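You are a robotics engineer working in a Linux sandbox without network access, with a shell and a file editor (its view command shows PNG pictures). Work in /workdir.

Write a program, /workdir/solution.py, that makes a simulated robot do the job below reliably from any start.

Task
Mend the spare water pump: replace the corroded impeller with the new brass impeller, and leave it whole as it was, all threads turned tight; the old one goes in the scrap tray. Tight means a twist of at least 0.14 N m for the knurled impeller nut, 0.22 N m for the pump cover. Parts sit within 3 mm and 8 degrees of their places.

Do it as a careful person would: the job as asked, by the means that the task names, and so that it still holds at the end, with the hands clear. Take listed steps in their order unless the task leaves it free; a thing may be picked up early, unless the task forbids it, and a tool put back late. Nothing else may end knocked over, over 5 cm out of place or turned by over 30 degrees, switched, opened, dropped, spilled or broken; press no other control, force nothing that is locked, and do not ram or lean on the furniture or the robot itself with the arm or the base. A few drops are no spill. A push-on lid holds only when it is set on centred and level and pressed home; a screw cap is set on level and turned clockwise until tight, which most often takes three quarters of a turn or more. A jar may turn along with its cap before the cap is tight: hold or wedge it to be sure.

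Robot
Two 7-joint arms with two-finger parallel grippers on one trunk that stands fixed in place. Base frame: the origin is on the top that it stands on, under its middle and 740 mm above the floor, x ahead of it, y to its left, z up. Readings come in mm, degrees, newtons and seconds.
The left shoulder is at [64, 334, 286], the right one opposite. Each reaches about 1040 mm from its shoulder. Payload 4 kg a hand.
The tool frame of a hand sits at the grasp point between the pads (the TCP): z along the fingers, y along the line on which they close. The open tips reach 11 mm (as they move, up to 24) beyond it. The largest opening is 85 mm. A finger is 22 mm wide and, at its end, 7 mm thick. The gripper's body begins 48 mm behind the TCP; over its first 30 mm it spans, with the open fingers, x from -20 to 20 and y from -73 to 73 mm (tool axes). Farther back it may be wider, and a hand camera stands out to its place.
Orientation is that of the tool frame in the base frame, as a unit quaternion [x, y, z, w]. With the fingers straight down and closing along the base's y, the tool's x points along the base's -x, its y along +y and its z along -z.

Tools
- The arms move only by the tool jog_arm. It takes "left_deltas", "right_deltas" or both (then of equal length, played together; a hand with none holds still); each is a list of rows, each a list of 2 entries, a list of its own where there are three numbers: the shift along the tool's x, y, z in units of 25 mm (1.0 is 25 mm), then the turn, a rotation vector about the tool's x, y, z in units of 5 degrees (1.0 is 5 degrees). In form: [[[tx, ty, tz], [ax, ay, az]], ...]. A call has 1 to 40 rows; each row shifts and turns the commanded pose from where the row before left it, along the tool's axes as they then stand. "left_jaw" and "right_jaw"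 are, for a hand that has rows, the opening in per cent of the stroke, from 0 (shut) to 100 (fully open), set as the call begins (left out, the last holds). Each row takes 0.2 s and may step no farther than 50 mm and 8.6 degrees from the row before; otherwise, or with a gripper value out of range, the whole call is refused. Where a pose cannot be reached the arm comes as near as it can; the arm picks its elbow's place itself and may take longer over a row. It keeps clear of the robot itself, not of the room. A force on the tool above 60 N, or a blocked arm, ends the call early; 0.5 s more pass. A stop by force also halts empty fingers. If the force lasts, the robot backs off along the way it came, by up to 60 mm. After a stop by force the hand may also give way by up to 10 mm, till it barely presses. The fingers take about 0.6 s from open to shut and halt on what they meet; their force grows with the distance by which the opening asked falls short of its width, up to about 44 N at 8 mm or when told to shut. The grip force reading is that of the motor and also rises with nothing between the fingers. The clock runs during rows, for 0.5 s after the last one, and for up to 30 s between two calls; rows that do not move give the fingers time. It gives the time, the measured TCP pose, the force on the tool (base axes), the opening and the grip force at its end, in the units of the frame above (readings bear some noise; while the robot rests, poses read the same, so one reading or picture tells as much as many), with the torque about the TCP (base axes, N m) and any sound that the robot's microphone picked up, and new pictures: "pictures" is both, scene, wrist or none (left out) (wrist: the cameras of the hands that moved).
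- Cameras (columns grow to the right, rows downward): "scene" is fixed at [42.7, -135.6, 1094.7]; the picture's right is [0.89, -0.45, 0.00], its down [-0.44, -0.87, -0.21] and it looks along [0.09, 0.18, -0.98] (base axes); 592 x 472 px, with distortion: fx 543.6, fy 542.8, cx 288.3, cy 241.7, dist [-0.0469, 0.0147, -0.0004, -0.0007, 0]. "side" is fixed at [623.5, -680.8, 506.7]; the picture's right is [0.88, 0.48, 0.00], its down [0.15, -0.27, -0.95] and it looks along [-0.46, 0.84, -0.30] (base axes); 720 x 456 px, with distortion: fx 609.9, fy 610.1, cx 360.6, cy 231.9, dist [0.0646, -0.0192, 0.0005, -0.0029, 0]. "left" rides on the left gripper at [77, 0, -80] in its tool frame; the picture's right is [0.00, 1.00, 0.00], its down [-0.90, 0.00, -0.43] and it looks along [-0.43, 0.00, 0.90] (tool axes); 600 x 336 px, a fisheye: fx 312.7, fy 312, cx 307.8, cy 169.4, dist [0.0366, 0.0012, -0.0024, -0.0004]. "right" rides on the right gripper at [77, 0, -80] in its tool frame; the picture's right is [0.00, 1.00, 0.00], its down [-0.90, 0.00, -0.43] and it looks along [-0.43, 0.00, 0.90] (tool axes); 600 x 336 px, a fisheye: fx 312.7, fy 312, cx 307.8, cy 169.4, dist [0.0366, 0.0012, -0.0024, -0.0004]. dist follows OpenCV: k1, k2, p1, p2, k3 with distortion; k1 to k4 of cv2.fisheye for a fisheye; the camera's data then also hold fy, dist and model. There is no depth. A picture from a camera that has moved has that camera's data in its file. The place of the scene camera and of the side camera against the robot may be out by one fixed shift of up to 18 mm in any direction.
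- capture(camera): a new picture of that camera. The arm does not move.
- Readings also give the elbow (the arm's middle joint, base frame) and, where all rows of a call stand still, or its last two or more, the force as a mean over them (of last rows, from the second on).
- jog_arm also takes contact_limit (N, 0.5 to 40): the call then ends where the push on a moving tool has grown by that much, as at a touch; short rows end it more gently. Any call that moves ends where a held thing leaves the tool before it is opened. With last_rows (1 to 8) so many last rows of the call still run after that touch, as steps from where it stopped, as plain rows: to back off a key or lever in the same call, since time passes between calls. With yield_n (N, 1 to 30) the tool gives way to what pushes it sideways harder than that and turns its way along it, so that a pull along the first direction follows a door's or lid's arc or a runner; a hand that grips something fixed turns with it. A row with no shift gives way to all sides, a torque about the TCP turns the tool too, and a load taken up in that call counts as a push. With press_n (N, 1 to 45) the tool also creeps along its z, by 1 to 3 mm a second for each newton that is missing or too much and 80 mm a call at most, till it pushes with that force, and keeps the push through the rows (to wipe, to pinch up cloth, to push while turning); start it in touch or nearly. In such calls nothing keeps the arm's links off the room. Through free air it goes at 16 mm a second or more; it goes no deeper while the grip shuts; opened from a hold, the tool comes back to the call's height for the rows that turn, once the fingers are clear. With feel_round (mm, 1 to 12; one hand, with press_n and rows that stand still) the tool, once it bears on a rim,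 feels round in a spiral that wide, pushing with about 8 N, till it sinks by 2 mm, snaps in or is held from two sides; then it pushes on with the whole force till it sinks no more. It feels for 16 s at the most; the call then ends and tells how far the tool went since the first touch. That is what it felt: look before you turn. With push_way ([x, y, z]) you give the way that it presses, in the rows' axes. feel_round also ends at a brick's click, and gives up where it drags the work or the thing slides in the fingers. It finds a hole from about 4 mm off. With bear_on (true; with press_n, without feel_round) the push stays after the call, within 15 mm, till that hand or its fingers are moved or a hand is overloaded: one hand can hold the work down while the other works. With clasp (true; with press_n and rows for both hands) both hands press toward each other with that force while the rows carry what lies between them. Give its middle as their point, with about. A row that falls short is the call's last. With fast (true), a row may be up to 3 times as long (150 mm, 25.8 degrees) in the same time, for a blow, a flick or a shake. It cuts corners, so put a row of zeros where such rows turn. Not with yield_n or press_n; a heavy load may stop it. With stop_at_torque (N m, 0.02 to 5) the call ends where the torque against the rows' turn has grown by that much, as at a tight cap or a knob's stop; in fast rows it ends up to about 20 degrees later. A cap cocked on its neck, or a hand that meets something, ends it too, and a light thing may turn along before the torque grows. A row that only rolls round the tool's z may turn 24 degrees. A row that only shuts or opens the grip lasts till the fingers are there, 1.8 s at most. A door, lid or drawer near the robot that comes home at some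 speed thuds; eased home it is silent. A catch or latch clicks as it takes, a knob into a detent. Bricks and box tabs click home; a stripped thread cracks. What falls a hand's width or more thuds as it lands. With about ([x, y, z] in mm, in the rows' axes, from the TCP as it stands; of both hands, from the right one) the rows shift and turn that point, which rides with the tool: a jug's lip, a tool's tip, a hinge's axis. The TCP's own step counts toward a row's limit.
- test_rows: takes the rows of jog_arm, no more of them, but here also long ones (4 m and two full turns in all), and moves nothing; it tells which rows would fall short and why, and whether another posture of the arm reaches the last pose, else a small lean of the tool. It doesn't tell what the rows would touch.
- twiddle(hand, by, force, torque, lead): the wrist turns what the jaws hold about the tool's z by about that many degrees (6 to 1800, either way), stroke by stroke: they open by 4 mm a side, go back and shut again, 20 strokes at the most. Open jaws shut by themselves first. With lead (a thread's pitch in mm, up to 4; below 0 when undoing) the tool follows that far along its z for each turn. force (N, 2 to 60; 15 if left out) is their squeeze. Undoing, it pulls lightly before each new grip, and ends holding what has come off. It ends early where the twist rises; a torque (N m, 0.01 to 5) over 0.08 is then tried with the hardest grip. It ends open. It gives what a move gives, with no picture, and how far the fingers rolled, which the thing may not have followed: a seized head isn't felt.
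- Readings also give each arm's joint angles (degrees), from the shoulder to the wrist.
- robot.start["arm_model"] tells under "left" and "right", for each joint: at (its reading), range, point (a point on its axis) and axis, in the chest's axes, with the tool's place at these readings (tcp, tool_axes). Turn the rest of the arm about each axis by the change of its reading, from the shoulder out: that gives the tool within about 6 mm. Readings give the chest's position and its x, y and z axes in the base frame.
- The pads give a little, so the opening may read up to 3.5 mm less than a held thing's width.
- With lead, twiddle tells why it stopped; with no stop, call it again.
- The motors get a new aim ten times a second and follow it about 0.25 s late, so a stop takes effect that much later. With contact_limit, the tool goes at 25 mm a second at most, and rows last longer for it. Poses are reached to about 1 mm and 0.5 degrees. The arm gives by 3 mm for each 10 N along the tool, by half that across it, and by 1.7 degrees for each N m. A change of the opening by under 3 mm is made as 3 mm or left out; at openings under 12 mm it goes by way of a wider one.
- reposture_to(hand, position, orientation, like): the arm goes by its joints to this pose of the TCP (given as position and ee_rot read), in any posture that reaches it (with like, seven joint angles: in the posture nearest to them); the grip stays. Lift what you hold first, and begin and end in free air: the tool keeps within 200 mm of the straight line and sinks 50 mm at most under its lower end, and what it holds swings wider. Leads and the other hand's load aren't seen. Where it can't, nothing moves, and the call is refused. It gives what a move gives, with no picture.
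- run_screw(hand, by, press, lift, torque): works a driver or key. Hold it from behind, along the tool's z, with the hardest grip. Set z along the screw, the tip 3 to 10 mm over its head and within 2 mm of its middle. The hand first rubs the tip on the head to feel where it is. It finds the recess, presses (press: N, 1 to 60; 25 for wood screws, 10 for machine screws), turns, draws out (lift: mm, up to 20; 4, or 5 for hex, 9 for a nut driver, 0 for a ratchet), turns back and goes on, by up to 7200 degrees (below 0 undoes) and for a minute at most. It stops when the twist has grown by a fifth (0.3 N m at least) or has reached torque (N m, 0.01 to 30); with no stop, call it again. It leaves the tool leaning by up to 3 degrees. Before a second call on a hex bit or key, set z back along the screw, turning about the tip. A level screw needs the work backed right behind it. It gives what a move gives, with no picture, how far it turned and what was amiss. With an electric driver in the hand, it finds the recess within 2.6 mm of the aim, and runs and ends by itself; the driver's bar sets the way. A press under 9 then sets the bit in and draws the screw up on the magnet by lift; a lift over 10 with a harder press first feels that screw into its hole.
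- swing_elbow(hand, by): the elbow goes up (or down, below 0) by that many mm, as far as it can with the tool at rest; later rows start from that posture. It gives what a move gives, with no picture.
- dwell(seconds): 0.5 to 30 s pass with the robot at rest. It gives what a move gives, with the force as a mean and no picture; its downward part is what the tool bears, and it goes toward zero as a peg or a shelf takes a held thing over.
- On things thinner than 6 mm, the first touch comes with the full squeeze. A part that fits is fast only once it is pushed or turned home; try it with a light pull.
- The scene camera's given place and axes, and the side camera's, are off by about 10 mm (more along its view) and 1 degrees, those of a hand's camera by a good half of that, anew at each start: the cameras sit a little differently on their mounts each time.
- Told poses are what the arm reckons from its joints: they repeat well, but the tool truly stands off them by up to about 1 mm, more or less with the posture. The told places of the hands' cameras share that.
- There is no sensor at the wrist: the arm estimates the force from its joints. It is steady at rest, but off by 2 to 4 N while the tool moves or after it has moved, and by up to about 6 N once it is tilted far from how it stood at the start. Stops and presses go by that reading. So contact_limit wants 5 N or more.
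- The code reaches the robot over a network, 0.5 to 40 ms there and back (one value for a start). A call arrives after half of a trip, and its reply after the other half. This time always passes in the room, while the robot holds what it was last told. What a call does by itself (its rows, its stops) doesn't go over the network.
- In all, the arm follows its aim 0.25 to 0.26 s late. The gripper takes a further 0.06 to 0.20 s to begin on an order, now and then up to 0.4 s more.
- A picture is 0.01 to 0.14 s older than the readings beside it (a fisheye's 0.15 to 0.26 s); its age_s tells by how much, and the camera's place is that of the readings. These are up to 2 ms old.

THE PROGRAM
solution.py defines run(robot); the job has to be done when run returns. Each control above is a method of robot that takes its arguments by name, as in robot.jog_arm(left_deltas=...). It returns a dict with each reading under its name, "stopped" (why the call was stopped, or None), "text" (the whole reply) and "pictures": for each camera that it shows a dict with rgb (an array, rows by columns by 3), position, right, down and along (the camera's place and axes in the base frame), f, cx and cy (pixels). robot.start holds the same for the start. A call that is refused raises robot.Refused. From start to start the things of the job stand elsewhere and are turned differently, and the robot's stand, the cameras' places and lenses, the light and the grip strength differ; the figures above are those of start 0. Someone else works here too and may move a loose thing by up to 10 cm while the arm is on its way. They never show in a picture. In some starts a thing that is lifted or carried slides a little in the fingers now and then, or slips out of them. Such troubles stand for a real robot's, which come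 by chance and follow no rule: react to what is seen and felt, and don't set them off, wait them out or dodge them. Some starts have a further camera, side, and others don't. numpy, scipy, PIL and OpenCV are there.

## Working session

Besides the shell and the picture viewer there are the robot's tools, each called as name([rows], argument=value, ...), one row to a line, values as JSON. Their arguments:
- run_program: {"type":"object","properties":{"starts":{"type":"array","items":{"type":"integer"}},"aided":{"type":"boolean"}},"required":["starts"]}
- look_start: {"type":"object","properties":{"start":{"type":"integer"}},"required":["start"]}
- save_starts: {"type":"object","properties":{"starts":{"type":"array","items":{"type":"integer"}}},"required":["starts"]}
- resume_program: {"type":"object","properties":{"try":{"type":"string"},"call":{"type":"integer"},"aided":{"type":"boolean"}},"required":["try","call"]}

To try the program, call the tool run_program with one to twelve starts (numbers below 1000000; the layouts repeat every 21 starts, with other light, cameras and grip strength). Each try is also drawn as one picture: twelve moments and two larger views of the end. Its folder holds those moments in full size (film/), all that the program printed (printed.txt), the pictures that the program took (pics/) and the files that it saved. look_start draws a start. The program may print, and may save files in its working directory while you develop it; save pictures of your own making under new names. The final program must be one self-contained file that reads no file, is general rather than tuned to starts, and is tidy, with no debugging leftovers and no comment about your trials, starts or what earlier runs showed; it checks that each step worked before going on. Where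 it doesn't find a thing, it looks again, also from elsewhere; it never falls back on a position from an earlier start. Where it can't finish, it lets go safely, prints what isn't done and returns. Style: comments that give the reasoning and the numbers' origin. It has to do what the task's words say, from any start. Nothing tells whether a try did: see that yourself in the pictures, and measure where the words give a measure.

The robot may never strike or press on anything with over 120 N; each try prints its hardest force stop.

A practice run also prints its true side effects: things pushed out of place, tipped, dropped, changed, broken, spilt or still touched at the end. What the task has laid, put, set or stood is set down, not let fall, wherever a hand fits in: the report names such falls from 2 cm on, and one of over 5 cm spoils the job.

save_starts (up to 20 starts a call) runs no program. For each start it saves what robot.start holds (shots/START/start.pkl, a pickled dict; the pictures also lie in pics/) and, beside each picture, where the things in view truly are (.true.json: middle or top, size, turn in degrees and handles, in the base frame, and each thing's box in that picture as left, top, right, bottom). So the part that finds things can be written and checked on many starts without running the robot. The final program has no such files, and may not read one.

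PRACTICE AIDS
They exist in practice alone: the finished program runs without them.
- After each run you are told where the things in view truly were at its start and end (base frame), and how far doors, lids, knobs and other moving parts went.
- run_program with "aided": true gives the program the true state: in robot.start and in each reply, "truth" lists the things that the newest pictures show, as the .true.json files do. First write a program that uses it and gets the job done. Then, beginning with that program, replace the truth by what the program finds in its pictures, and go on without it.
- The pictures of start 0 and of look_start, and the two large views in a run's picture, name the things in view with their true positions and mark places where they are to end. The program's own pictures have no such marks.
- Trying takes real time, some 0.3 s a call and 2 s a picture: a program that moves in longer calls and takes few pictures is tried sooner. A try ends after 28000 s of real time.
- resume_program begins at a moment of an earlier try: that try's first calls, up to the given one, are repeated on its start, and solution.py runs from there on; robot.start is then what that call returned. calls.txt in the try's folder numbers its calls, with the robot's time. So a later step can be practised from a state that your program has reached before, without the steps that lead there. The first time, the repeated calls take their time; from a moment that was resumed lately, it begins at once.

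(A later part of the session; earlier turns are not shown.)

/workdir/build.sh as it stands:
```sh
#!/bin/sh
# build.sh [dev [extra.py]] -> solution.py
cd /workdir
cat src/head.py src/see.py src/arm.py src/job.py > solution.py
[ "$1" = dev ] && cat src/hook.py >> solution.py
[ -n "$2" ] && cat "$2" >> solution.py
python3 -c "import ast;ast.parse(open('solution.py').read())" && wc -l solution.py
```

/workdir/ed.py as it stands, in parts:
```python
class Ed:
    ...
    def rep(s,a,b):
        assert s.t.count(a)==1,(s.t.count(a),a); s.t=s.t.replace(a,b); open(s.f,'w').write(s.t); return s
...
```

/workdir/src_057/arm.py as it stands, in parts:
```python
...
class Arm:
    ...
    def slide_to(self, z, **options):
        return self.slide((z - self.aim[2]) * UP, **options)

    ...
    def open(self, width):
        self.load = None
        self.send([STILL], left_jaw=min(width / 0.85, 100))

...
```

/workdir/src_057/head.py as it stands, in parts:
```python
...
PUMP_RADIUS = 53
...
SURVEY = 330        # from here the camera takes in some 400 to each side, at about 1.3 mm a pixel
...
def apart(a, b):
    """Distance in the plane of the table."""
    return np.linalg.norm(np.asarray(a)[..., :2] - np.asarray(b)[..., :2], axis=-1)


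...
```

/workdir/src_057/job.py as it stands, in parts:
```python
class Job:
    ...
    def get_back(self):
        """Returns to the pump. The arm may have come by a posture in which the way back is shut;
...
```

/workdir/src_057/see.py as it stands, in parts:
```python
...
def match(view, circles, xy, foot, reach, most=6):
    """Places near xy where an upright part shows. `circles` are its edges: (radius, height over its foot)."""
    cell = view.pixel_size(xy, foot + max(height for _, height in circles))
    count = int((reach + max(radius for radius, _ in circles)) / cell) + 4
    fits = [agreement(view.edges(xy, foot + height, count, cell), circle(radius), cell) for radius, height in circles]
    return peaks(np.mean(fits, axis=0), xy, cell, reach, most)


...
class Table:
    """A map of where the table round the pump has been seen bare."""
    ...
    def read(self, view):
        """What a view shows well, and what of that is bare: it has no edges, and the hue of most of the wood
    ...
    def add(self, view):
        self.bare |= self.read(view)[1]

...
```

```bash
cd /workdir && ls runs | tail -16; grep -nE "^>|PART|!!|ROUTE|REACH" runs/057_start288/log.txt | cut -c1-210 | awk 'NR>20' | head -150; cat runs/057_start288/printed.txt | cut -c1-400
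```

```text
053_start1003
054_start1003
055_start1003
056_start1003
057_start278
057_start279
057_start280
057_start281
057_start282
057_start283
057_start284
057_start285
057_start286
057_start287
057_start288
057_start289
149:>> find_part:diffuser ring t=214
178:    PART None [ 11.9 -12. ] g0 tilt 120 yaw -77 False true (array([ 575., -292., -715.]), 25.0, 121) WRONG cpu 30.2
179:    PART None [ 11.9 -12. ] g0 tilt 120 yaw -77 False true (array([ 575., -292., -715.]), 25.0, 121) WRONG cpu 37.7
180:> put_aside:diffuser ring t=310
181:>> pick:diffuser ring t=310
182:    ROUTE [ 11.9 -12. ] slant -82 None tests {}
183:    ROUTE [ 11.9 -12. ] slant -100 None tests {'body': 28}
184:    ROUTE [ 11.9 -12. ] slant -120 None tests {'joint': 3, 'body': 27}
185:    ROUTE [ 11.9 -12. ] slant -140 None tests {'joint': 16, 'body': 14}
186:    ROUTE [ 11.9 -12. ] slant -158 None tests {'joint': 18, 'body': 12}
187:    ROUTE [ 11.9 -12. ] slant 0 None tests {'joint': 5, 'body': 49}
188:    ROUTE [ 11.9 -12. ] slant 0 None tests {'joint': 15, 'body': 112, 'arm': 1}
189:    ROUTE [ 11.9 -12. ] slant 0 None tests {'joint': 17, 'body': 61, 'arm': 1}
190:    ROUTE [ 11.9 -12. ] slant -58 None tests {}
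191:    ROUTE [ 11.9 -12. ] slant -178 None tests {'joint': 7, 'body': 4}
192:    ROUTE [ 11.9 -12. ] slant 0 None tests {'joint': 13, 'body': 32}
193:>>> recover:diffuser ring t=310
205:>>>> find_part:diffuser ring t=337
234:    PART None [ 150.1 -132.7] g152 tilt 0 yaw -77 False true (array([ 575., -292., -715.]), 25.0, 121) WRONG cpu 30.5
235:    PART None [ 150.1 -132.7] g152 tilt 0 yaw -77 False true (array([ 575., -292., -715.]), 25.0, 121) WRONG cpu 37.9
236:>>> fish:diffuser ring t=436
237:    ROUTE [ 150.1 -132.7] slant 0 (0, 41.9, 4, (array([ 150.1, -132.7,  248. ]), np.float64(13.285714285714292), 0)) tests {'ok': 1}
244:    !! fish Slip('the fingers missed the diffuser ring')
245:    !! pick Slip('the fingers missed the diffuser ring')
246:    !! put_aside Slip('the fingers missed the diffuser ring')
249:> recover:diffuser ring t=450
261:>> find_part:diffuser ring t=465
290:    PART None [104.6 -96.7] g7.0 tilt 120 yaw 160 False true (array([ 575., -292., -715.]), 25.0, 121) WRONG cpu 36.6
291:    PART None [104.6 -96.7] g7.0 tilt 120 yaw 160 False true (array([ 575., -292., -715.]), 25.0, 121) WRONG cpu 44.7
292:> put_aside:diffuser ring t=570
293:>> pick:diffuser ring t=570
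294:    ROUTE [104.6 -96.7] slant 82 None tests {}
295:    ROUTE [104.6 -96.7] slant 100 None tests {}
296:    ROUTE [104.6 -96.7] slant 120 None tests {}
297:    ROUTE [104.6 -96.7] slant 140 None tests {}
298:    ROUTE [104.6 -96.7] slant 158 None tests {}
299:    ROUTE [104.6 -96.7] slant 0 None tests {}
300:    ROUTE [104.6 -96.7] slant 0 None tests {}
301:    ROUTE [104.6 -96.7] slant 0 None tests {}
302:    ROUTE [104.6 -96.7] slant -58 None tests {}
303:    ROUTE [104.6 -96.7] slant -178 None tests {}
304:    ROUTE [104.6 -96.7] slant 0 None tests {}
305:>>> recover:diffuser ring t=570
317:>>>> find_part:diffuser ring t=586
346:    PART None [ 152.8 -130.1] g152 tilt 0 yaw 160 False true (array([ 575., -292., -715.]), 25.0, 121) WRONG cpu 29.7
347:    PART None [ 152.8 -130.1] g152 tilt 0 yaw 160 False true (array([ 575., -292., -715.]), 25.0, 121) WRONG cpu 38.4
348:>>> fish:diffuser ring t=685
349:    ROUTE [ 152.8 -130.1] slant 0 (0, 41.9, 4, (array([ 152.8, -130.1,  248. ]), np.float64(-19.714285714285694), 0)) tests {'ok': 1}
356:    !! fish Slip('the fingers missed the diffuser ring')
357:    !! pick Slip('the fingers missed the diffuser ring')
358:    !! put_aside Slip('the fingers missed the diffuser ring')
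361:> recover:diffuser ring t=699
373:>> find_part:diffuser ring t=713
402:    PART None [-63.9  -3.8] g0 tilt 120 yaw -80 False true (array([ 575., -292., -715.]), 25.0, 121) WRONG cpu 33.4
403:    PART None [-63.9  -3.8] g0 tilt 120 yaw -80 False true (array([ 575., -292., -715.]), 25.0, 121) WRONG cpu 42.7
404:> put_aside:diffuser ring t=813
405:>> pick:diffuser ring t=813
406:    ROUTE [-63.9  -3.8] slant -82 None tests {'joint': 2, 'body': 8, 'arm': 3}
407:    ROUTE [-63.9  -3.8] slant -100 None tests {'body': 17}
408:    ROUTE [-63.9  -3.8] slant -120 None tests {'body': 17}
409:    ROUTE [-63.9  -3.8] slant -140 None tests {'joint': 5, 'body': 13}
410:    ROUTE [-63.9  -3.8] slant -158 None tests {'joint': 7, 'body': 11}
411:    ROUTE [-63.9  -3.8] slant 0 None tests {'body': 65}
412:    ROUTE [-63.9  -3.8] slant 0 None tests {'joint': 15, 'body': 108}
413:    ROUTE [-63.9  -3.8] slant 0 None tests {'other': 1, 'joint': 26, 'body': 75}
414:    ROUTE [-63.9  -3.8] slant -58 None tests {'body': 1, 'arm': 4}
415:    ROUTE [-63.9  -3.8] slant -178 None tests {'joint': 4, 'body': 4}
416:    ROUTE [-63.9  -3.8] slant 0 None tests {'joint': 13, 'body': 28, 'arm': 3}
417:>>> recover:diffuser ring t=813
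429:>>>> find_part:diffuser ring t=839
454:    PART None [ 206.9 -125.6] g7.0 tilt 75 yaw -172 False true (array([ 575., -292., -715.]), 25.0, 121) WRONG cpu 35.0
455:    PART None [ 206.9 -125.6] g7.0 tilt 75 yaw -172 False true (array([ 575., -292., -715.]), 25.0, 121) WRONG cpu 44.5
456:>>> fish:diffuser ring t=937
457:    ROUTE [ 206.9 -125.6] slant 37 None tests {}
458:    ROUTE [ 206.9 -125.6] slant 55 None tests {}
459:    ROUTE [ 206.9 -125.6] slant 75 None tests {}
460:    ROUTE [ 206.9 -125.6] slant 95 None tests {}
461:    ROUTE [ 206.9 -125.6] slant 113 None tests {}
462:    ROUTE [ 206.9 -125.6] slant 0 None tests {}
463:    ROUTE [ 206.9 -125.6] slant 0 None tests {}
464:    ROUTE [ 206.9 -125.6] slant 0 None tests {}
465:    ROUTE [ 206.9 -125.6] slant -13 None tests {}
466:    ROUTE [ 206.9 -125.6] slant 137 (137, 70, 4, (array([ 279.4, -115.6,   74.3]), np.float64(-172.17391304347825), -62)) tests {'ok': 1}
473:    !! fish Slip('the fingers missed the diffuser ring')
474:    !! pick Slip('the fingers missed the diffuser ring')
475:    !! put_aside Slip('the fingers missed the diffuser ring')
478:> recover:diffuser ring t=970
490:>> find_part:diffuser ring t=982
519:    PART None [ 27.8 -40.8] g0 tilt 120 yaw -60 False true (array([ 575., -292., -715.]), 25.0, 121) WRONG cpu 36.7
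520:    PART None [ 27.8 -40.8] g0 tilt 120 yaw -60 False true (array([ 575., -292., -715.]), 25.0, 121) WRONG cpu 45.5
521:> put_aside:diffuser ring t=1086
522:>> pick:diffuser ring t=1086
523:    ROUTE [ 27.8 -40.8] slant -82 None tests {}
524:    ROUTE [ 27.8 -40.8] slant -100 None tests {}
525:    ROUTE [ 27.8 -40.8] slant -120 None tests {'body': 9}
526:    ROUTE [ 27.8 -40.8] slant -140 None tests {'joint': 8, 'body': 10}
527:    ROUTE [ 27.8 -40.8] slant -158 None tests {'joint': 12, 'body': 6}
528:    ROUTE [ 27.8 -40.8] slant 0 None tests {'body': 10, 'arm': 1}
529:    ROUTE [ 27.8 -40.8] slant 0 None tests {'joint': 12, 'body': 53, 'arm': 2}
530:    ROUTE [ 27.8 -40.8] slant 0 None tests {'joint': 23, 'body': 42, 'arm': 2}
531:    ROUTE [ 27.8 -40.8] slant -58 None tests {}
532:    ROUTE [ 27.8 -40.8] slant -178 None tests {'joint': 6, 'body': 3}
533:    ROUTE [ 27.8 -40.8] slant 0 None tests {'joint': 8, 'body': 20, 'arm': 1}
534:>>> recover:diffuser ring t=1086
546:>>>> find_part:diffuser ring t=1106
575:    PART None [-74.4 -11.6] g0 tilt 120 yaw -95 False true (array([ 575., -292., -715.]), 25.0, 121) WRONG cpu 35.7
576:    PART None [-74.4 -11.6] g0 tilt 120 yaw -95 False true (array([ 575., -292., -715.]), 25.0, 121) WRONG cpu 43.5
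577:    ROUTE [-74.4 -11.6] slant -82 None tests {'joint': 5, 'body': 16, 'arm': 6}
578:    ROUTE [-74.4 -11.6] slant -100 None tests {'body': 26, 'arm': 1}
579:    ROUTE [-74.4 -11.6] slant -120 None tests {'body': 27}
580:    ROUTE [-74.4 -11.6] slant -140 None tests {'joint': 8, 'body': 19}
581:    ROUTE [-74.4 -11.6] slant -158 None tests {'joint': 8, 'body': 16}
582:    ROUTE [-74.4 -11.6] slant 0 None tests {'body': 54}
583:    ROUTE [-74.4 -11.6] slant 0 (0, 70, 5, (array([-98.1,  -9.6,  91.2]), np.float64(-184.71428571428572), 20)) tests {'joint': 5, 'ok': 1, 'body': 79, 'arm': 1}
586:    !! pick Blocked("the arm did not get where it was sent (stopped in row 27 (left hand): the force on the tool changed by as much as was asked; the commanded pose now lies on the row's line, as far along 
587:    !! put_aside Blocked("the arm did not get where it was sent (stopped in row 27 (left hand): the force on the tool changed by as much as was asked; the commanded pose now lies on the row's line, as far a
589:> put_aside:diffuser ring t=1252
590:>> pick:diffuser ring t=1252
591:    ROUTE [-74.4 -11.6] slant -82 None tests {'joint': 7, 'body': 16, 'arm': 4}
592:    ROUTE [-74.4 -11.6] slant -100 None tests {'body': 26, 'arm': 1}
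593:    ROUTE [-74.4 -11.6] slant -120 None tests {'body': 27}
594:    ROUTE [-74.4 -11.6] slant -140 None tests {'joint': 7, 'body': 20}
595:    ROUTE [-74.4 -11.6] slant -158 None tests {'joint': 8, 'body': 16}
596:    ROUTE [-74.4 -11.6] slant 0 None tests {'body': 45}
597:    ROUTE [-74.4 -11.6] slant 0 (0, 70, 5, (array([-92.6, -27. ,  91.2]), np.float64(-139.71428571428572), 20)) tests {'ok': 1, 'body': 23, 'arm': 1}
600:    REACH left hand out of reach, approached as far as the arm can: row 13 (row 13: the arm would meet the robot's body; short by 44.0 mm and 0.0 degrees)
602:    !! pick Blocked('the arm did not get where it was sent (out of reach)')
603:    !! put_aside Blocked('the arm did not get where it was sent (out of reach)')
605:> put_aside:diffuser ring t=1281
606:>> pick:diffuser ring t=1281
607:    ROUTE [-74.4 -11.6] slant -82 None tests {'joint': 6, 'body': 15, 'arm': 6}
608:    ROUTE [-74.4 -11.6] slant -100 None tests {'body': 26, 'arm': 1}
609:    ROUTE [-74.4 -11.6] slant -120 None tests {'body': 27}
610:    ROUTE [-74.4 -11.6] slant -140 None tests {'joint': 8, 'body': 19}
611:    ROUTE [-74.4 -11.6] slant -158 None tests {'joint': 8, 'body': 16}
612:    ROUTE [-74.4 -11.6] slant 0 None tests {'body': 36}
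613:    ROUTE [-74.4 -11.6] slant 0 None tests {'joint': 6, 'body': 62, 'arm': 1}
614:    ROUTE [-74.4 -11.6] slant 0 (0, 70, 5, (array([-117.2,   -8.1,   80.7]), np.float64(-4.714285714285708), -38)) tests {'joint': 9, 'ok': 1, 'body': 50, 'arm': 4}
617:>>> spot:diffuser ring t=1320
621:    PART True [-56.9   5.9] g0 tilt 180 yaw -95 False true (array([ 575., -292., -715.]), 25.0, 121) WRONG cpu 0.1
623:    ROUTE [-56.9   5.9] slant 142 (-142, 70, 5, (array([-99.7,   9.4,  82. ]), np.float64(-4.714285714285708), -38)) tests {'joint': 27, 'ok': 1, 'body': 97, 'arm': 7}
626:>>> spot:diffuser ring t=1359
630:    PART True [-66.4 -10. ] g0 tilt 180 yaw -95 False true (array([ 575., -292., -715.]), 25.0, 121) WRONG cpu 0.1
632:    ROUTE [-66.4 -10. ] slant 142 (-142, 70, 5, (array([-109.2,   -6.5,   82. ]), np.float64(-4.714285714285708), -38)) tests {'joint': 18, 'ok': 1, 'body': 86, 'arm': 10}
635:>>> spot:diffuser ring t=1397
639:    PART True [-64.8   4.3] g0 tilt 180 yaw -95 False true (array([ 575., -292., -715.]), 25.0, 121) WRONG cpu 0.1
641:>>> fish:diffuser ring t=1402
642:    ROUTE [-64.8   4.3] slant 0 None tests {'joint': 6, 'body': 62}
643:    ROUTE [-64.8   4.3] slant 142 (-142, 70, 5, (array([-107.6,    7.9,   82. ]), np.float64(-4.714285714285708), -38)) tests {'joint': 27, 'ok': 1, 'body': 99, 'arm': 5}
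650:    !! fish Slip('the fingers missed the diffuser ring')
Looking again: the diffuser ring slipped from the fingers.
Looking again: the fingers missed the diffuser ring.
Looking again: the fingers missed the diffuser ring.
Looking again: the fingers missed the diffuser ring.
Trying another way: the arm did not get where it was sent (stopped in row 27 (left hand): the force on the tool changed by as much as was asked; the commanded pose now lies on the row's line, as far along as the tool got).
Trying another way: the arm did not get where it was sent (out of reach).
Looking again: the fingers missed the diffuser ring.
Stopped: the arm finds no way back to the pump. Not done: lift out the diffuser ring; unscrew the nut; find the shaft; put the corroded impeller in the scrap tray; fit the brass impeller; screw the nut tight; put the diffuser ring back; screw the cover tight; see that the corroded impeller is still in the tray; lift the hand clear.
The hand could not be cleared: the arm finds no way back to the pump.
t=1452 | {'reach': 2738, 'look': 101} | t=197 thud | t=198 thud, thud | t=310 WRONG find_part:diff | t=436 WRONG find_part:diff | t=570 WRONG find_part:diff | t=685 WRONG find_part:diff | t=813 WRONG find_part:diff | t=937 WRONG find_part:diff | t=1086 WRONG find_part:diff | t=1209 WRONG find_part:diff | t=1321 WRONG spot:diffuser  | t=1360 WRONG spot:diffuser  | t=1398 WRONG spot:diffuser 
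```

```bash
cd /workdir && cat > t53.py <<'EOF'
import re,glob,numpy as np
seen=set()
for f in sorted(glob.glob('runs/0[3-5]*_start*/log.txt')):
    run=f.split('/')[1]
    ok='mended' in open(f.replace('log.txt','printed.txt')).read()
    for l in open(f):
        m=re.match(r'\s+PART (\S+) \[\s*(\S+)\s+(\S+?)\s*\].*true \(array\(\[([^\]]*)\]',l)
        if not m: continue
        t=np.array([float(x) for x in m[4].split(',')]); b=np.array([float(m[2]),float(m[3])])
        for nm,foot in (('pole',(0,0)),('base',(60,-330))):
            d=np.linalg.norm(t[:2]-foot); db=np.linalg.norm(b-foot)
            if (d<115 and t[2]>-50 or db<115):
                key=(run,nm,round(d/10),round(db/10))
                if key not in seen:
                    seen.add(key); print(run,'OK ' if ok else 'bad',nm,'true %.0f'%d,t,'believed %.0f'%db,b,'WRONG' if 'WRONG' in l else '')
EOF
python3 t53.py
```

```text
033_start2 bad base true 100 [ 156. -301.   16.] believed 103 [ 158.4 -299.7] 
034_start18 OK  pole true 113 [-70. -89.   7.] believed 114 [-69.8 -90.2] 
035_start100 bad base true 114 [ 174. -321.   12.] believed 113 [ 172.2 -321.4] 
035_start100 bad base true 745 [ 802. -267. -707.] believed 89 [   9.2 -256.9] WRONG
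035_start100 bad base true 745 [ 802. -267. -707.] believed 83 [ -17.8 -301.2] WRONG
035_start100 bad pole true 845 [ 802. -267. -707.] believed 69 [-66.5 -20. ] WRONG
035_start102 OK  pole true 106 [ 70. -80.   7.] believed 105 [ 69.2 -78.6] 
035_start102 OK  base true 97 [ 157. -326.   12.] believed 97 [ 157.1 -325.9] 
035_start102 OK  pole true 106 [ 70. -80.   7.] believed 106 [ 70.4 -78.9] 
035_start102 OK  pole true 102 [ 68. -76.   7.] believed 101 [ 66.8 -75.2] 
035_start104 OK  pole true 107 [ 71. -80.   7.] believed 106 [ 71.3 -77.8] 
035_start107 bad pole true 100 [ 59. -81.   7.] believed 100 [ 59.5 -80.7] 
035_start107 bad base true 905 [ 314.  539. -707.] believed 93 [   4.5 -254.8] WRONG
035_start108 bad pole true 113 [ 81. -79.   7.] believed 113 [ 80.5 -78.6] 
035_start108 bad pole true 230 [ 172. -153.   25.] believed 79 [-77.6 -13.6] WRONG
035_start109 bad base true 89 [ -19. -289.    7.] believed 160 [ -98.1 -303.3] WRONG
035_start109 bad base true 89 [ -19. -289.    7.] believed 89 [ -19.9 -289.8] 
035_start109 bad base true 89 [ -19. -289.    7.] believed 192 [  16.9 -142.4] WRONG
035_start109 bad base true 89 [ -19. -289.    7.] believed 127 [  81.1 -204.8] WRONG
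035_start109 bad base true 89 [ -19. -289.    7.] believed 154 [ -55.7 -229. ] WRONG
035_start109 bad base true 89 [ -19. -289.    7.] believed 217 [-110.1 -194.8] WRONG
035_start109 bad base true 89 [ -19. -289.    7.] believed 171 [ -51.8 -200.6] WRONG
035_start109 bad base true 89 [ -19. -289.    7.] believed 58 [   2.7 -335.8] WRONG
035_start109 bad base true 89 [ -19. -289.    7.] believed 76 [  34.  -258.5] WRONG
035_start109 bad base true 89 [ -19. -289.    7.] believed 119 [  80.  -212.2] WRONG
035_start110 bad pole true 283 [ 146. -242.   15.] believed 97 [ 66.7 -70.6] WRONG
035_start110 bad pole true 283 [ 146. -242.   15.] believed 114 [105.1  44.6] WRONG
035_start110 bad pole true 283 [ 146. -242.   15.] believed 60 [55.9 20.6] WRONG
035_start110 bad pole true 283 [ 146. -242.   15.] believed 79 [-76.2 -20.5] WRONG
035_start111 bad pole true 101 [ -15. -100.   25.] believed 198 [  21.9 -196.8] WRONG
035_start111 bad pole true 101 [ -15. -100.   25.] believed 101 [-14.3 -99.5] 
035_start111 bad pole true 106 [ 69. -81.   7.] believed 106 [ 70.2 -79.8] 
035_start111 bad base true 255 [ 91. -77.  10.] believed 83 [  82.7 -250.5] WRONG
035_start111 bad base true 255 [ 91. -77.  10.] believed 55 [  48.2 -276. ] WRONG
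035_start111 bad base true 255 [ 91. -77.  10.] believed 103 [ -18.  -262.6] WRONG
038_start205 OK  base true 114 [ 174. -321.   12.] believed 114 [ 174. -321.] 
038_start207 OK  base true 97 [ 157. -326.   12.] believed 97 [ 157.3 -326.2] 
039_start213 OK  base true 114 [ 163. -280.   12.] believed 115 [ 163.2 -279.3] 
039_start214 OK  pole true 302 [299. -45.  16.] believed 97 [-79.9 -55.2] WRONG
039_start214 OK  pole true 302 [299. -45.  16.] believed 115 [ 88.8 -72.7] WRONG
039_start216 bad pole true 210 [ 135. -161.   25.] believed 73 [-72.3  -9.8] WRONG
039_start216 bad pole true 210 [ 135. -161.   25.] believed 87 [-72.1 -49.1] WRONG
039_start218 bad pole true 100 [ 97. -26.  16.] believed 101 [ 97.3 -26. ] 
039_start218 bad pole true 100 [ 97. -26.  16.] believed 113 [105.1 -40.6] WRONG
039_start221 bad pole true 1142 [ 753.  859. -715.] believed 37 [  3.3 -37.1] WRONG
039_start221 bad pole true 1142 [ 753.  859. -715.] believed 94 [ 64.2 -69. ] WRONG
039_start221 bad pole true 1142 [ 753.  859. -715.] believed 22 [-19.2  -9.8] WRONG
040_start226 bad base true 89 [  31. -246.  157.] believed 87 [  -9.5 -277.8] WRONG
040_start226 bad pole true 200 [  20. -199.  155.] believed 10 [10.   1.4] WRONG
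040_start226 bad base true 136 [  20. -200.  159.] believed 76 [  82.  -257.6] WRONG
040_start228 bad pole true 84 [84.  3. 32.] believed 84 [83.6  1.4] 
040_start228 bad pole true 95 [ 46. -83.  15.] believed 96 [ 46.9 -83.4] 
040_start228 bad base true 132 [  47. -199.  164.] believed 81 [   1.8 -273.5] WRONG
040_start230 OK  base true 576 [189. 231.  29.] believed 107 [ -15.8 -254.6] WRONG
040_start234 OK  base true 116 [  36. -217.  153.] believed 112 [  35.5 -221.2] 
040_start234 OK  base true 115 [  30. -219.  149.] believed 114 [  30.  -219.8] 
040_start235 bad base true 93 [ -32. -317.   34.] believed 96 [ -35.  -314.8] 
040_start235 bad pole true 74 [  1. -74.  23.] believed 78 [ -1.6 -77.6] 
041_start238 bad pole true 214 [ 152. -151.  153.] believed 74 [-51.8  52.6] WRONG
041_start240 OK  base true 105 [ 164. -346.   12.] believed 105 [ 164.3 -345.7] 
041_start243 bad pole true 198 [ 150. -130.  140.] believed 88 [-77.7 -40.4] WRONG
041_start243 bad pole true 198 [ 150. -130.  140.] believed 102 [-99.  -22.6] WRONG
041_start243 bad pole true 198 [ 150. -130.  140.] believed 79 [-74.2 -28.5] WRONG
042_start247 bad pole true 71 [-13. -70.  24.] believed 77 [-10.6 -76.3] WRONG
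042_start247 bad base true 114 [ 174. -321.   12.] believed 114 [ 173.2 -321. ] 
042_start248 bad pole true 302 [289. -88.  24.] believed 89 [-80.3 -39.3] WRONG
042_start248 bad pole true 302 [289. -88.  24.] believed 100 [-91.6 -38.9] WRONG
042_start249 bad base true 97 [ 157. -326.   12.] believed 97 [ 157.  -326.3] 
042_start249 bad base true 115 [  24. -221.  152.] believed 114 [  24.  -222.1] 
042_start249 bad base true 207 [-123. -233.   10.] believed 58 [   1.9 -323.6] WRONG
044_start261 OK  base true 105 [ 164. -346.   12.] believed 106 [ 164.7 -345.4] 
044_start262 bad pole true 343 [ 310. -147.   10.] believed 93 [-92.4  -7.3] WRONG
047_start1003 OK  base true 114 [ 174. -321.   12.] believed 112 [ 172.  -321.6] 
051_start1003 bad base true 109 [ 130. -247.   32.] believed 107 [ 129.2 -248.6] 
057_start282 OK  base true 105 [ 164. -346.   12.] believed 106 [ 164.4 -345.6] 
057_start288 bad pole true 645 [ 575. -292. -715.] believed 17 [ 11.9 -12. ] WRONG
057_start288 bad pole true 645 [ 575. -292. -715.] believed 64 [-63.9  -3.8] WRONG
057_start288 bad pole true 645 [ 575. -292. -715.] believed 49 [ 27.8 -40.8] WRONG
057_start288 bad pole true 645 [ 575. -292. -715.] believed 75 [-74.4 -11.6] WRONG
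057_start288 bad pole true 645 [ 575. -292. -715.] believed 67 [-66.4 -10. ] WRONG
057_start289 OK  base true 114 [ 174. -321.   12.] believed 114 [ 174.  -320.2] 
```

```bash
cd /workdir && cat > /tmp/e.py <<'EOF'
import sys; sys.path.insert(0,'/workdir')
from ed import Ed
e=Ed('job')
e.rep('''        self.right_base = np.array(robot.start["arm_model"]["right"]["point"][0][:2])
''','''        self.right_base = np.array(robot.start["arm_model"]["right"]["point"][0][:2])
        self.feet = [(0, 0), self.right_base]               # where the robot stands near the pump
''')
e.rep('''Table(axis, [(0, 0), self.right_base])''','''Table(axis, self.feet)''')
e.rep('''is taken off: the table was not seen bare there, something fitted as well before, another part lies there."""''',
      '''is taken off: the table was not seen bare there, something fitted as well before, something else is there."""''')
e.rep('''        taken = any(apart(xy, place) < radius for place, radius in others + [(self.axis, PUMP_RADIUS)])
''','''        others += [(self.axis, PUMP_RADIUS), *product(self.feet, [90])]  # the hand cannot work nearer to the robot
        taken = any(apart(xy, place) < radius for place, radius in others)
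''')
e.rep('''        self.get_back()
        arm.slide_to(max(arm.aim[2], SURVEY))
''','''        with suppress(Trouble):  # failing that, it goes up from where it is
            self.get_back()
        arm.slide_to(max(arm.aim[2], SURVEY))
''')
EOF
cat ed.py; python3 /tmp/e.py; diff src/job.py src_057/job.py; awk 'length>120{print FILENAME": "FNR}' src/{head,see,arm,job}.py
```

```text
class Ed:
    def __init__(s,f): s.f='/workdir/src/'+f+'.py'; s.t=open(s.f).read()
    def rep(s,a,b):
        assert s.t.count(a)==1,(s.t.count(a),a); s.t=s.t.replace(a,b); open(s.f,'w').write(s.t); return s
    def between(s,a,b,new):
        i=s.t.index(a); j=s.t.index(b,i); s.t=s.t[:i]+new+s.t[j:]; open(s.f,'w').write(s.t); return s
10d9
<         self.feet = [(0, 0), self.right_base]               # where the robot stands near the pump
316c315
<         self.table = Table(axis, self.feet)
---
>         self.table = Table(axis, [(0, 0), self.right_base])
427c426
<         is taken off: the table was not seen bare there, something fitted as well before, something else is there."""
---
>         is taken off: the table was not seen bare there, something fitted as well before, another part lies there."""
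433,434c432
<         others += [(self.axis, PUMP_RADIUS), *product(self.feet, [90])]  # the hand cannot work nearer to the robot
<         taken = any(apart(xy, place) < radius for place, radius in others)
---
>         taken = any(apart(xy, place) < radius for place, radius in others + [(self.axis, PUMP_RADIUS)])
768,769c766
<         with suppress(Trouble):  # failing that, it goes up from where it is
<             self.get_back()
---
>         self.get_back()
```

```bash
cd /workdir && ./build.sh dev && cp -r src src_058
```

```text
1742 solution.py
```

run_program(starts=[290,291,292,293,294,295,296,297,298,299,300,301], aided=true)

```text
start 290: the program ran to its end; ended at 695 s after 513 calls; force stops 0; side effects: none; picture: runs/058_start290/film.png
truly, at the start (base frame, mm): new brass impeller middle [288.0, -93.0, 12.0], turned 112.0 degrees; pump cover middle [150.0, -130.0, 169.0], turned 90.0 degrees; scrap tray top [130.0, 60.0, 4.0], turned 0.0 degrees
truly, at the end (base frame, mm): new brass impeller middle [150.0, -130.0, 140.0], turned 0.0 degrees; pump cover middle [150.0, -130.0, 169.0], turned -180.0 degrees; corroded impeller middle [134.0, 58.0, 16.0], turned 135.0 degrees; scrap tray top [130.0, 60.0, 4.0], turned 0.0 degrees; scrap tray middle [130.0, 60.0, 11.0], turned 90.0 degrees
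The impeller nut is tight: 0.51 N m.
The pump cover is tight: 0.83 N m.
The pump is mended.
t=695 | {'reach': 95, 'look': 34}

start 291: the program ran to its end; ended at 815 s after 794 calls; force stops 0; side effects: none; picture: runs/058_start291/film.png
truly, at the start (base frame, mm): new brass impeller middle [157.0, -326.0, 12.0], turned -17.0 degrees; pump cover middle [20.0, -200.0, 169.0], turned 0.0 degrees; scrap tray top [210.0, -180.0, 4.0], turned -90.0 degrees; leaflet middle [332.0, 48.0, 133.0], turned -16.0 degrees; feed auger middle [465.0, -324.0, 24.0], turned 0.0 degrees
truly, at the end (base frame, mm): new brass impeller middle [20.0, -200.0, 140.0], turned 90.0 degrees; pump cover middle [20.0, -200.0, 169.0], turned -45.0 degrees; corroded impeller middle [209.0, -180.0, 16.0], turned 1.0 degrees; scrap tray top [210.0, -180.0, 4.0], turned -90.0 degrees; scrap tray middle [210.0, -180.0, 11.0], turned 0.0 degrees
The impeller nut is tight: 0.53 N m.
The pump cover is tight: 1.13 N m.
The pump is mended.
t=815 | {'reach': 150, 'look': 34}

start 292: the program ran to its end; ended at 2397 s after 1181 calls; force stops 0; side effects: wp nut on the floor; picture: runs/058_start292/film.png
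truly, at the start (base frame, mm): new brass impeller middle [279.0, 12.0, 12.0], turned 82.0 degrees; pump cover middle [150.0, -130.0, 169.0], turned 90.0 degrees; scrap tray top [130.0, 60.0, 4.0], turned 0.0 degrees; feed auger middle [274.0, 315.0, 24.0], turned 90.0 degrees; scrap tray middle [130.0, 60.0, 11.0], turned 90.0 degrees; yoke middle [145.0, 236.0, 19.0], turned 90.0 degrees
truly, at the end (base frame, mm): new brass impeller middle [279.0, 12.0, 12.0], turned 82.0 degrees; diffuser ring middle [-79.0, -180.0, 15.0], turned 90.0 degrees; pump cover middle [256.0, -284.0, 29.0], turned 6.0 degrees; corroded impeller middle [150.0, -130.0, 140.0], turned 90.0 degrees; scrap tray top [130.0, 60.0, 4.0], turned 0.0 degrees; scrap tray middle [130.0, 60.0, 11.0], turned 90.0 degrees
Trying another way: the arm did not get where it was sent (out of reach).
Trying another way: the arm did not get where it was sent (out of reach).
Trying another way: the arm did not get where it was sent (out of reach).
Looking again: the impeller nut slipped from the fingers.
Looking again: the fingers missed the impeller nut.
Stopped: the impeller nut is nowhere to be seen. Not done: unscrew the nut; find the shaft; put the corroded impeller in the scrap tray; fit the brass impeller; screw the nut tight; put the diffuser ring back; screw the cover tight; see that the corroded impeller is still in the tray; lift the hand clear.
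t=2396 | {'reach': 410, 'look': 163} | t=368 thud | t=369 thud, thud | t=522 FALSE spot:impeller nu | t=966 FALSE spot:impeller nu | t=1264 FALSE spot:impeller nu | t=2253 FALSE spot:impeller nu

start 293: the program ran to its end; ended at 1105 s after 990 calls; force stops 0; side effects: none; picture: runs/058_start293/film.png
truly, at the start (base frame, mm): new brass impeller middle [209.0, -305.0, 12.0], turned 0.0 degrees; pump cover middle [20.0, -200.0, 169.0], turned 0.0 degrees; scrap tray top [210.0, -180.0, 4.0], turned -90.0 degrees; leaflet middle [364.0, 90.0, 133.0], turned 16.0 degrees; feed auger middle [465.0, -324.0, 24.0], turned 0.0 degrees
truly, at the end (base frame, mm): new brass impeller middle [20.0, -200.0, 140.0], turned 0.0 degrees; pump cover middle [20.0, -200.0, 169.0], turned -45.0 degrees; corroded impeller middle [209.0, -182.0, 16.0], turned 0.0 degrees; scrap tray top [210.0, -180.0, 4.0], turned -90.0 degrees; scrap tray middle [210.0, -180.0, 11.0], turned 0.0 degrees
Looking again: the impeller nut slipped from the fingers.
The impeller nut is tight: 0.51 N m.
The pump cover is tight: 0.99 N m.
The pump is mended.
t=1105 | {'reach': 220, 'look': 55} | t=494 WRONG spot:corroded  | t=521 FALSE spot:brass impel | t=565 WRONG find_part:bras | t=589 WRONG spot:brass imp

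start 294: the program ran to its end; ended at 677 s after 513 calls; force stops 0; side effects: none; picture: runs/058_start294/film.png
truly, at the start (base frame, mm): new brass impeller middle [262.0, -32.0, 12.0], turned 66.0 degrees; pump cover middle [150.0, -130.0, 169.0], turned 90.0 degrees; scrap tray top [130.0, 60.0, 4.0], turned 0.0 degrees
truly, at the end (base frame, mm): new brass impeller middle [150.0, -130.0, 140.0], turned -1.0 degrees; pump cover middle [150.0, -130.0, 169.0], turned 179.0 degrees; corroded impeller middle [138.0, 58.0, 16.0], turned 44.0 degrees; scrap tray top [130.0, 60.0, 4.0], turned 0.0 degrees; scrap tray middle [130.0, 60.0, 11.0], turned 90.0 degrees
The impeller nut is tight: 0.36 N m.
The pump cover is tight: 1.02 N m.
The pump is mended.
t=677 | {'reach': 96, 'look': 35}

start 295: the program ran to its end; ended at 858 s after 588 calls; force stops 0; side effects: none; picture: runs/058_start295/film.png
truly, at the start (base frame, mm): new brass impeller middle [254.0, -56.0, 12.0], turned 65.0 degrees; pump cover middle [150.0, -130.0, 169.0], turned 90.0 degrees; scrap tray top [130.0, 60.0, 4.0], turned 0.0 degrees
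truly, at the end (base frame, mm): new brass impeller middle [150.0, -130.0, 140.0], turned -90.0 degrees; pump cover middle [150.0, -130.0, 169.0], turned 178.0 degrees; corroded impeller middle [139.0, 55.0, 16.0], turned 135.0 degrees; scrap tray top [130.0, 60.0, 4.0], turned 0.0 degrees; scrap tray middle [130.0, 60.0, 11.0], turned 90.0 degrees; leaflet middle [-211.0, -18.0, 133.0], turned 75.0 degrees
The impeller nut is tight: 0.39 N m.
The pump cover is tight: 0.91 N m.
The pump is mended.
t=858 | {'reach': 101, 'look': 42} | t=400 FALSE spot:brass impel | t=516 feel brass im z=165.1 | t=701 feel diffuser z=178.4

start 296: the program ran to its end; ended at 814 s after 740 calls; force stops 0; side effects: none; picture: runs/058_start296/film.png
truly, at the start (base frame, mm): new brass impeller middle [244.0, -289.0, 12.0], turned -33.0 degrees; pump cover middle [20.0, -200.0, 169.0], turned 0.0 degrees; scrap tray top [210.0, -180.0, 4.0], turned -90.0 degrees; leaflet middle [334.0, 123.0, 133.0], turned -17.0 degrees
truly, at the end (base frame, mm): new brass impeller middle [20.0, -200.0, 140.0], turned 1.0 degrees; pump cover middle [20.0, -200.0, 169.0], turned 44.0 degrees; corroded impeller middle [210.0, -178.0, 16.0], turned 0.0 degrees; scrap tray top [210.0, -180.0, 4.0], turned -90.0 degrees; scrap tray middle [210.0, -180.0, 11.0], turned 0.0 degrees
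The impeller nut is tight: 0.36 N m.
The pump cover is tight: 0.68 N m.
The pump is mended.
t=814 | {'reach': 103, 'look': 33}

start 297: the program ran to its end; ended at 831 s after 748 calls; force stops 0; side effects: none; picture: runs/058_start297/film.png
truly, at the start (base frame, mm): new brass impeller middle [168.0, -278.0, 12.0], turned 5.0 degrees; pump cover middle [20.0, -200.0, 169.0], turned 0.0 degrees; scrap tray top [210.0, -180.0, 4.0], turned -90.0 degrees; leaflet middle [370.0, 91.0, 133.0], turned 9.0 degrees; yoke middle [386.0, -195.0, 19.0], turned 0.0 degrees; small enamel cup middle [490.0, -230.0, 17.0], turned 0.0 degrees; feed auger middle [465.0, -324.0, 24.0], turned 0.0 degrees; grinding ring middle [608.0, -327.0, 37.0], turned 0.0 degrees; scrap tray middle [210.0, -180.0, 11.0], turned 0.0 degrees
truly, at the end (base frame, mm): new brass impeller middle [20.0, -200.0, 140.0], turned 1.0 degrees; pump cover middle [20.0, -200.0, 169.0], turned 43.0 degrees; corroded impeller middle [210.0, -178.0, 16.0], turned 0.0 degrees; scrap tray top [210.0, -180.0, 4.0], turned -90.0 degrees; scrap tray middle [210.0, -180.0, 11.0], turned 0.0 degrees
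The impeller nut is tight: 0.29 N m.
The pump cover is tight: 0.64 N m.
The pump is mended.
t=830 | {'reach': 106, 'look': 34}

start 298: the program ran to its end; ended at 818 s after 743 calls; force stops 0; side effects: none; picture: runs/058_start298/film.png
truly, at the start (base frame, mm): new brass impeller middle [205.0, -289.0, 12.0], turned -4.0 degrees; pump cover middle [20.0, -200.0, 169.0], turned 0.0 degrees; scrap tray top [210.0, -180.0, 4.0], turned -90.0 degrees; leaflet middle [294.0, 67.0, 133.0], turned 18.0 degrees
truly, at the end (base frame, mm): new brass impeller middle [20.0, -200.0, 140.0], turned 0.0 degrees; pump cover middle [20.0, -200.0, 169.0], turned -46.0 degrees; corroded impeller middle [209.0, -178.0, 16.0], turned 0.0 degrees; scrap tray top [210.0, -180.0, 4.0], turned -90.0 degrees; scrap tray middle [210.0, -180.0, 11.0], turned 0.0 degrees
The impeller nut is tight: 0.62 N m.
The pump cover is tight: 1.19 N m.
The pump is mended.
t=818 | {'reach': 109, 'look': 32}

start 299: the program ran to its end; ended at 707 s after 542 calls; force stops 0; side effects: none; picture: runs/058_start299/film.png
truly, at the start (base frame, mm): new brass impeller middle [287.0, -67.0, 12.0], turned 85.0 degrees; pump cover middle [150.0, -130.0, 169.0], turned 90.0 degrees; scrap tray top [130.0, 60.0, 4.0], turned 0.0 degrees
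truly, at the end (base frame, mm): new brass impeller middle [150.0, -130.0, 140.0], turned -3.0 degrees; pump cover middle [150.0, -130.0, 169.0], turned 179.0 degrees; corroded impeller middle [139.0, 53.0, 16.0], turned 134.0 degrees; scrap tray top [130.0, 60.0, 4.0], turned 0.0 degrees; scrap tray middle [130.0, 60.0, 11.0], turned 90.0 degrees; leaflet middle [-213.0, -16.0, 133.0], turned 84.0 degrees
The impeller nut is tight: 0.50 N m.
The pump cover is tight: 0.79 N m.
The pump is mended.
t=707 | {'reach': 113, 'look': 37}

start 300: the program ran to its end; ended at 451 s after 755 calls; force stops 0; side effects: none; picture: runs/058_start300/film.png
truly, at the start (base frame, mm): new brass impeller middle [185.0, -283.0, 12.0], turned -2.0 degrees; pump cover middle [20.0, -200.0, 169.0], turned 0.0 degrees; scrap tray top [210.0, -180.0, 4.0], turned -90.0 degrees; feed auger middle [465.0, -324.0, 24.0], turned 0.0 degrees; leaflet middle [322.0, 116.0, 133.0], turned -8.0 degrees; yoke middle [386.0, -195.0, 19.0], turned 0.0 degrees
truly, at the end (base frame, mm): new brass impeller middle [185.0, -283.0, 12.0], turned -2.0 degrees; diffuser ring middle [20.0, -200.0, 155.0], turned 0.0 degrees; knurled impeller nut middle [20.0, -200.0, 159.0], turned 0.0 degrees; pump cover middle [-203.0, -269.0, 33.0], turned -97.0 degrees; scrap tray top [210.0, -180.0, 4.0], turned -90.0 degrees; scrap tray middle [210.0, -180.0, 11.0], turned 0.0 degrees
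Looking again: the pump cover slipped from the fingers.
Stopped: the pump cover is nowhere to be seen. Not done: unscrew the cover; lift out the diffuser ring; unscrew the nut; find the shaft; put the corroded impeller in the scrap tray; fit the brass impeller; screw the nut tight; put the diffuser ring back; screw the cover tight; see that the corroded impeller is still in the tray; lift the hand clear.
t=451 | {'reach': 492, 'look': 54} | t=166 thud

start 301: the program ran to its end; ended at 730 s after 543 calls; force stops 0; side effects: none; picture: runs/058_start301/film.png
truly, at the start (base frame, mm): new brass impeller middle [238.0, 94.0, 12.0], turned 66.0 degrees; pump cover middle [150.0, -130.0, 169.0], turned 90.0 degrees; scrap tray top [130.0, 60.0, 4.0], turned 0.0 degrees
truly, at the end (base frame, mm): new brass impeller middle [150.0, -130.0, 140.0], turned 0.0 degrees; pump cover middle [150.0, -130.0, 169.0], turned 89.0 degrees; corroded impeller middle [131.0, 60.0, 16.0], turned 45.0 degrees; scrap tray top [130.0, 60.0, 4.0], turned 0.0 degrees; scrap tray middle [130.0, 60.0, 11.0], turned 90.0 degrees; leaflet middle [-177.0, 48.0, 133.0], turned 94.0 degrees
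The impeller nut is tight: 0.53 N m.
The pump cover is tight: 1.01 N m.
The pump is mended.
t=730 | {'reach': 98, 'look': 36} | t=404 feel brass im z=167.8 | t=409 rock brass im z=167.2
```

```bash
cd /workdir; grep -nE "^>|PART|!!|REACH|LAY|thud" runs/058_start292/log.txt | cut -c1-260 | sed -n 14,75p
```

```text
98:    !! put_aside Blocked('the arm did not get where it was sent (out of reach)')
99:> put_aside:pump cover t=154
100:>> take_out:pump cover t=154
107:>>> unscrew:pump cover t=161
110:    !! unscrew Blocked('the arm did not get where it was sent (out of reach)')
111:    !! take_out Blocked('the arm did not get where it was sent (out of reach)')
112:    !! put_aside Blocked('the arm did not get where it was sent (out of reach)')
113:> put_aside:pump cover t=167
114:>> take_out:pump cover t=167
121:>>> unscrew:pump cover t=180
136:>> lay_aside:pump cover t=209
144:>>>> spot:pump cover t=221
148:    PART True [ 253.8 -285.1] g0 tilt 0 yaw -8 False true (array([ 256., -284.,   29.]), 6.0, 0)  cpu 0.1
150:    LAY (array([ 260.2, -280.5]), 0, 0) True tests {'ok': 2}
152:> put_aside:pump cover t=228
154:> put_aside:diffuser ring t=228
155:>> take_out:diffuser ring t=228
163:>> lay_aside:diffuser ring t=240
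164:    LAY (array([280.2, -80.5]), 0, 0) False tests {}
165:    LAY (array([ 280.2, -180.5]), 0, 0) False tests {}
173:>>>> spot:diffuser ring t=253
177:    PART True [ -83.2 -182.1] g0 tilt 0 yaw 0 False true (array([ -79., -180.,   15.]), 90.0, 0)  cpu 0.2
179:    LAY (array([ -79.8, -180.5]), 0, 0) True tests {'ok': 2}
181:> put_aside:diffuser ring t=256
183:> put_aside:impeller nut t=256
184:>> take_out:impeller nut t=256
191:>>> unscrew:impeller nut t=264
241:>> lay_aside:impeller nut t=365
243:    t=367.6 n=18 {} p=[ 259.9 -168.3  210.9] d=[-10.3   2.2 148.4] yaw=-52 lean=0 F=[-0.1, -0.2, 0.4] Tz=-0.04 w=0.0 g=31.0 J=[67, 35, -2, 75, 0, 70, -15] E=629.9 stopped in row 11 (left hand): the held thing left the tool; the commanded pose is now the me
244:    !! lay Slip('the impeller nut slipped from the fingers')
245:    !! lay_aside Slip('the impeller nut slipped from the fingers')
246:    !! put_aside Slip('the impeller nut slipped from the fingers')
247:    t=368.7 n=1 {'left_jaw': 16.47058823529412} p=[ 259.7 -168.3  210.7] d=[-0.2  0.  -0.2] yaw=-53 lean=0 F=[-0.5, 0.0, 0.1] Tz=-0.02 w=14.1 g=0.0   heard: thud, thud
249:> recover:impeller nut t=371
261:>> find_part:impeller nut t=385
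290:    PART None [ 210.9 -109.9] g7.0 tilt 90 yaw -171 False true None  cpu 40.3
291:    PART None [ 210.9 -109.9] g7.0 tilt 90 yaw -171 False true None  cpu 69.6
292:> put_aside:impeller nut t=517
293:>> pick:impeller nut t=517
301:>>> spot:impeller nut t=521
305:    PART False [ 210.9 -109.9] g7.0 tilt 90 yaw -171 False true None  cpu 1.0
307:>>> recover:impeller nut t=525
319:>>>> find_part:impeller nut t=539
340:    PART None [ 120.8 -192.4] g14 tilt 90 yaw -96 False true None  cpu 25.9
341:    PART None [ 120.8 -192.4] g14 tilt 90 yaw -96 False true None  cpu 52.4
353:>>> recover:impeller nut t=633
365:>>>> find_part:impeller nut t=649
394:    PART None [198.3 236.1] g0 tilt 0 yaw -96 False true None  cpu 39.2
395:    PART None [198.3 236.1] g0 tilt 0 yaw -96 False true None  cpu 66.1
400:>>> spot:impeller nut t=802
404:    PART True [199.  240.7] g0 tilt 0 yaw -96 False true None  cpu 0.9
408:    !! pick Slip('the fingers missed the impeller nut')
409:    !! put_aside Slip('the fingers missed the impeller nut')
412:> recover:impeller nut t=814
424:>> find_part:impeller nut t=830
453:    PART None [212.5 -74.1] g0 tilt 90 yaw 180 False true None  cpu 31.6
454:    PART None [212.5 -74.1] g0 tilt 90 yaw 180 False true None  cpu 59.9
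455:> put_aside:impeller nut t=948
456:>> pick:impeller nut t=948
464:>>> spot:impeller nut t=965
468:    PART False [212.5 -74.1] g0 tilt 90 yaw 180 False true None  cpu 1.0
470:>>> recover:impeller nut t=969
```

```bash
cd /workdir && grep -nE "^>|PART|!!|REACH|LAY|thud|ROUTE" runs/058_start300/log.txt | cut -c1-260 | sed -n 5,75p
```

```text
69:> put_aside:pump cover t=92
70:>> take_out:pump cover t=92
77:>>> unscrew:pump cover t=100
124:>> lay_aside:pump cover t=162
125:    ROUTE [-140.3 -150.7] slant 0 (0, 54.7, 4, (array([-140.3, -150.7,  121.5]), np.float64(-60.0), np.float64(0.0))) tests {'ok': 1}
126:    t=165.9 n=18 {} p=[-140.5 -150.   162.3] d=[-0.2  0.7 40.8] yaw=-60 lean=0 F=[-0.6, -0.6, 1.3] Tz=0.12 w=0.0 g=36.2 J=[86, 45, -48, 82, 35, 68, -79] E=586.0 stopped in row 16 (left hand): the held thing left the tool; the commanded pose is now the meas
127:    !! lay Slip('the pump cover slipped from the fingers')
128:    !! lay_aside Slip('the pump cover slipped from the fingers')
129:    !! put_aside Slip('the pump cover slipped from the fingers')
132:> recover:pump cover t=169
144:>> find_part:pump cover t=176
153:    PART None [-203.  -268.7] g0 tilt 126 yaw 72 False true (array([-203., -269.,   33.]), -97.0, 126)  cpu 3.0
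154:    PART None [-203.  -268.7] g0 tilt 126 yaw 72 False true (array([-203., -269.,   33.]), -97.0, 126)  cpu 9.0
155:> put_aside:pump cover t=199
156:>> pick:pump cover t=199
157:    ROUTE [-203.  -268.7] slant 88 None tests {'arm': 1, 'body': 16}
158:    ROUTE [-203.  -268.7] slant 146 None tests {'arm': 3, 'joint': 2, 'body': 13}
159:    ROUTE [-203.  -268.7] slant 164 None tests {'arm': 5, 'joint': 7, 'body': 6}
160:    ROUTE [-203.  -268.7] slant -64 None tests {'body': 5}
161:    ROUTE [-203.  -268.7] slant -172 None tests {'arm': 4, 'joint': 1, 'body': 5}
162:>>> recover:pump cover t=199
174:>>>> find_part:pump cover t=209
195:    PART None [-200.9 -269.9] g0 tilt 126 yaw 72 False true (array([-203., -269.,   33.]), -97.0, 126)  cpu 9.9
196:    PART None [-200.9 -269.9] g0 tilt 126 yaw 72 False true (array([-203., -269.,   33.]), -97.0, 126)  cpu 15.7
197:    ROUTE [-200.9 -269.9] slant 88 None tests {'arm': 1, 'body': 16}
198:    ROUTE [-200.9 -269.9] slant 146 None tests {'arm': 3, 'joint': 2, 'body': 17}
199:    ROUTE [-200.9 -269.9] slant 164 None tests {'arm': 6, 'joint': 7, 'body': 9}
200:    ROUTE [-200.9 -269.9] slant -64 None tests {'body': 5}
201:    ROUTE [-200.9 -269.9] slant -172 None tests {'arm': 6, 'joint': 1, 'body': 7}
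202:>>> recover:pump cover t=260
214:>>>> find_part:pump cover t=272
235:    PART None [-201.9 -269.9] g0 tilt 126 yaw 72 False true (array([-203., -269.,   33.]), -97.0, 126)  cpu 10.7
236:    PART None [-201.9 -269.9] g0 tilt 126 yaw 72 False true (array([-203., -269.,   33.]), -97.0, 126)  cpu 16.6
237:    ROUTE [-201.9 -269.9] slant 88 None tests {'arm': 1, 'body': 16}
238:    ROUTE [-201.9 -269.9] slant 146 None tests {'arm': 3, 'other': 1, 'joint': 2, 'body': 16}
239:    ROUTE [-201.9 -269.9] slant 164 None tests {'arm': 5, 'joint': 8, 'body': 9}
240:    ROUTE [-201.9 -269.9] slant -64 None tests {'body': 5}
241:    ROUTE [-201.9 -269.9] slant -172 None tests {'arm': 6, 'joint': 1, 'body': 7}
242:>>> recover:pump cover t=323
254:>>>> find_part:pump cover t=334
275:    PART None [-203.  -269.9] g0 tilt 126 yaw 72 False true (array([-203., -269.,   33.]), -97.0, 126)  cpu 10.0
276:    PART None [-203.  -269.9] g0 tilt 126 yaw 72 False true (array([-203., -269.,   33.]), -97.0, 126)  cpu 15.6
277:    ROUTE [-203.  -269.9] slant 88 None tests {'arm': 1, 'body': 16}
278:    ROUTE [-203.  -269.9] slant 146 None tests {'arm': 3, 'other': 1, 'joint': 2, 'body': 16}
279:    ROUTE [-203.  -269.9] slant 164 None tests {'arm': 5, 'joint': 9, 'body': 8}
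280:    ROUTE [-203.  -269.9] slant -64 None tests {'body': 5}
281:    ROUTE [-203.  -269.9] slant -172 None tests {'arm': 6, 'joint': 1, 'body': 7}
282:>>> recover:pump cover t=385
294:>>>> find_part:pump cover t=397
315:    !! find_part Trouble('the pump cover is nowhere to be seen')
316:    !! recover Trouble('the pump cover is nowhere to be seen')
317:    !! pick Trouble('the pump cover is nowhere to be seen')
318:    !! put_aside Trouble('the pump cover is nowhere to be seen')
319:> let_go t=447
```

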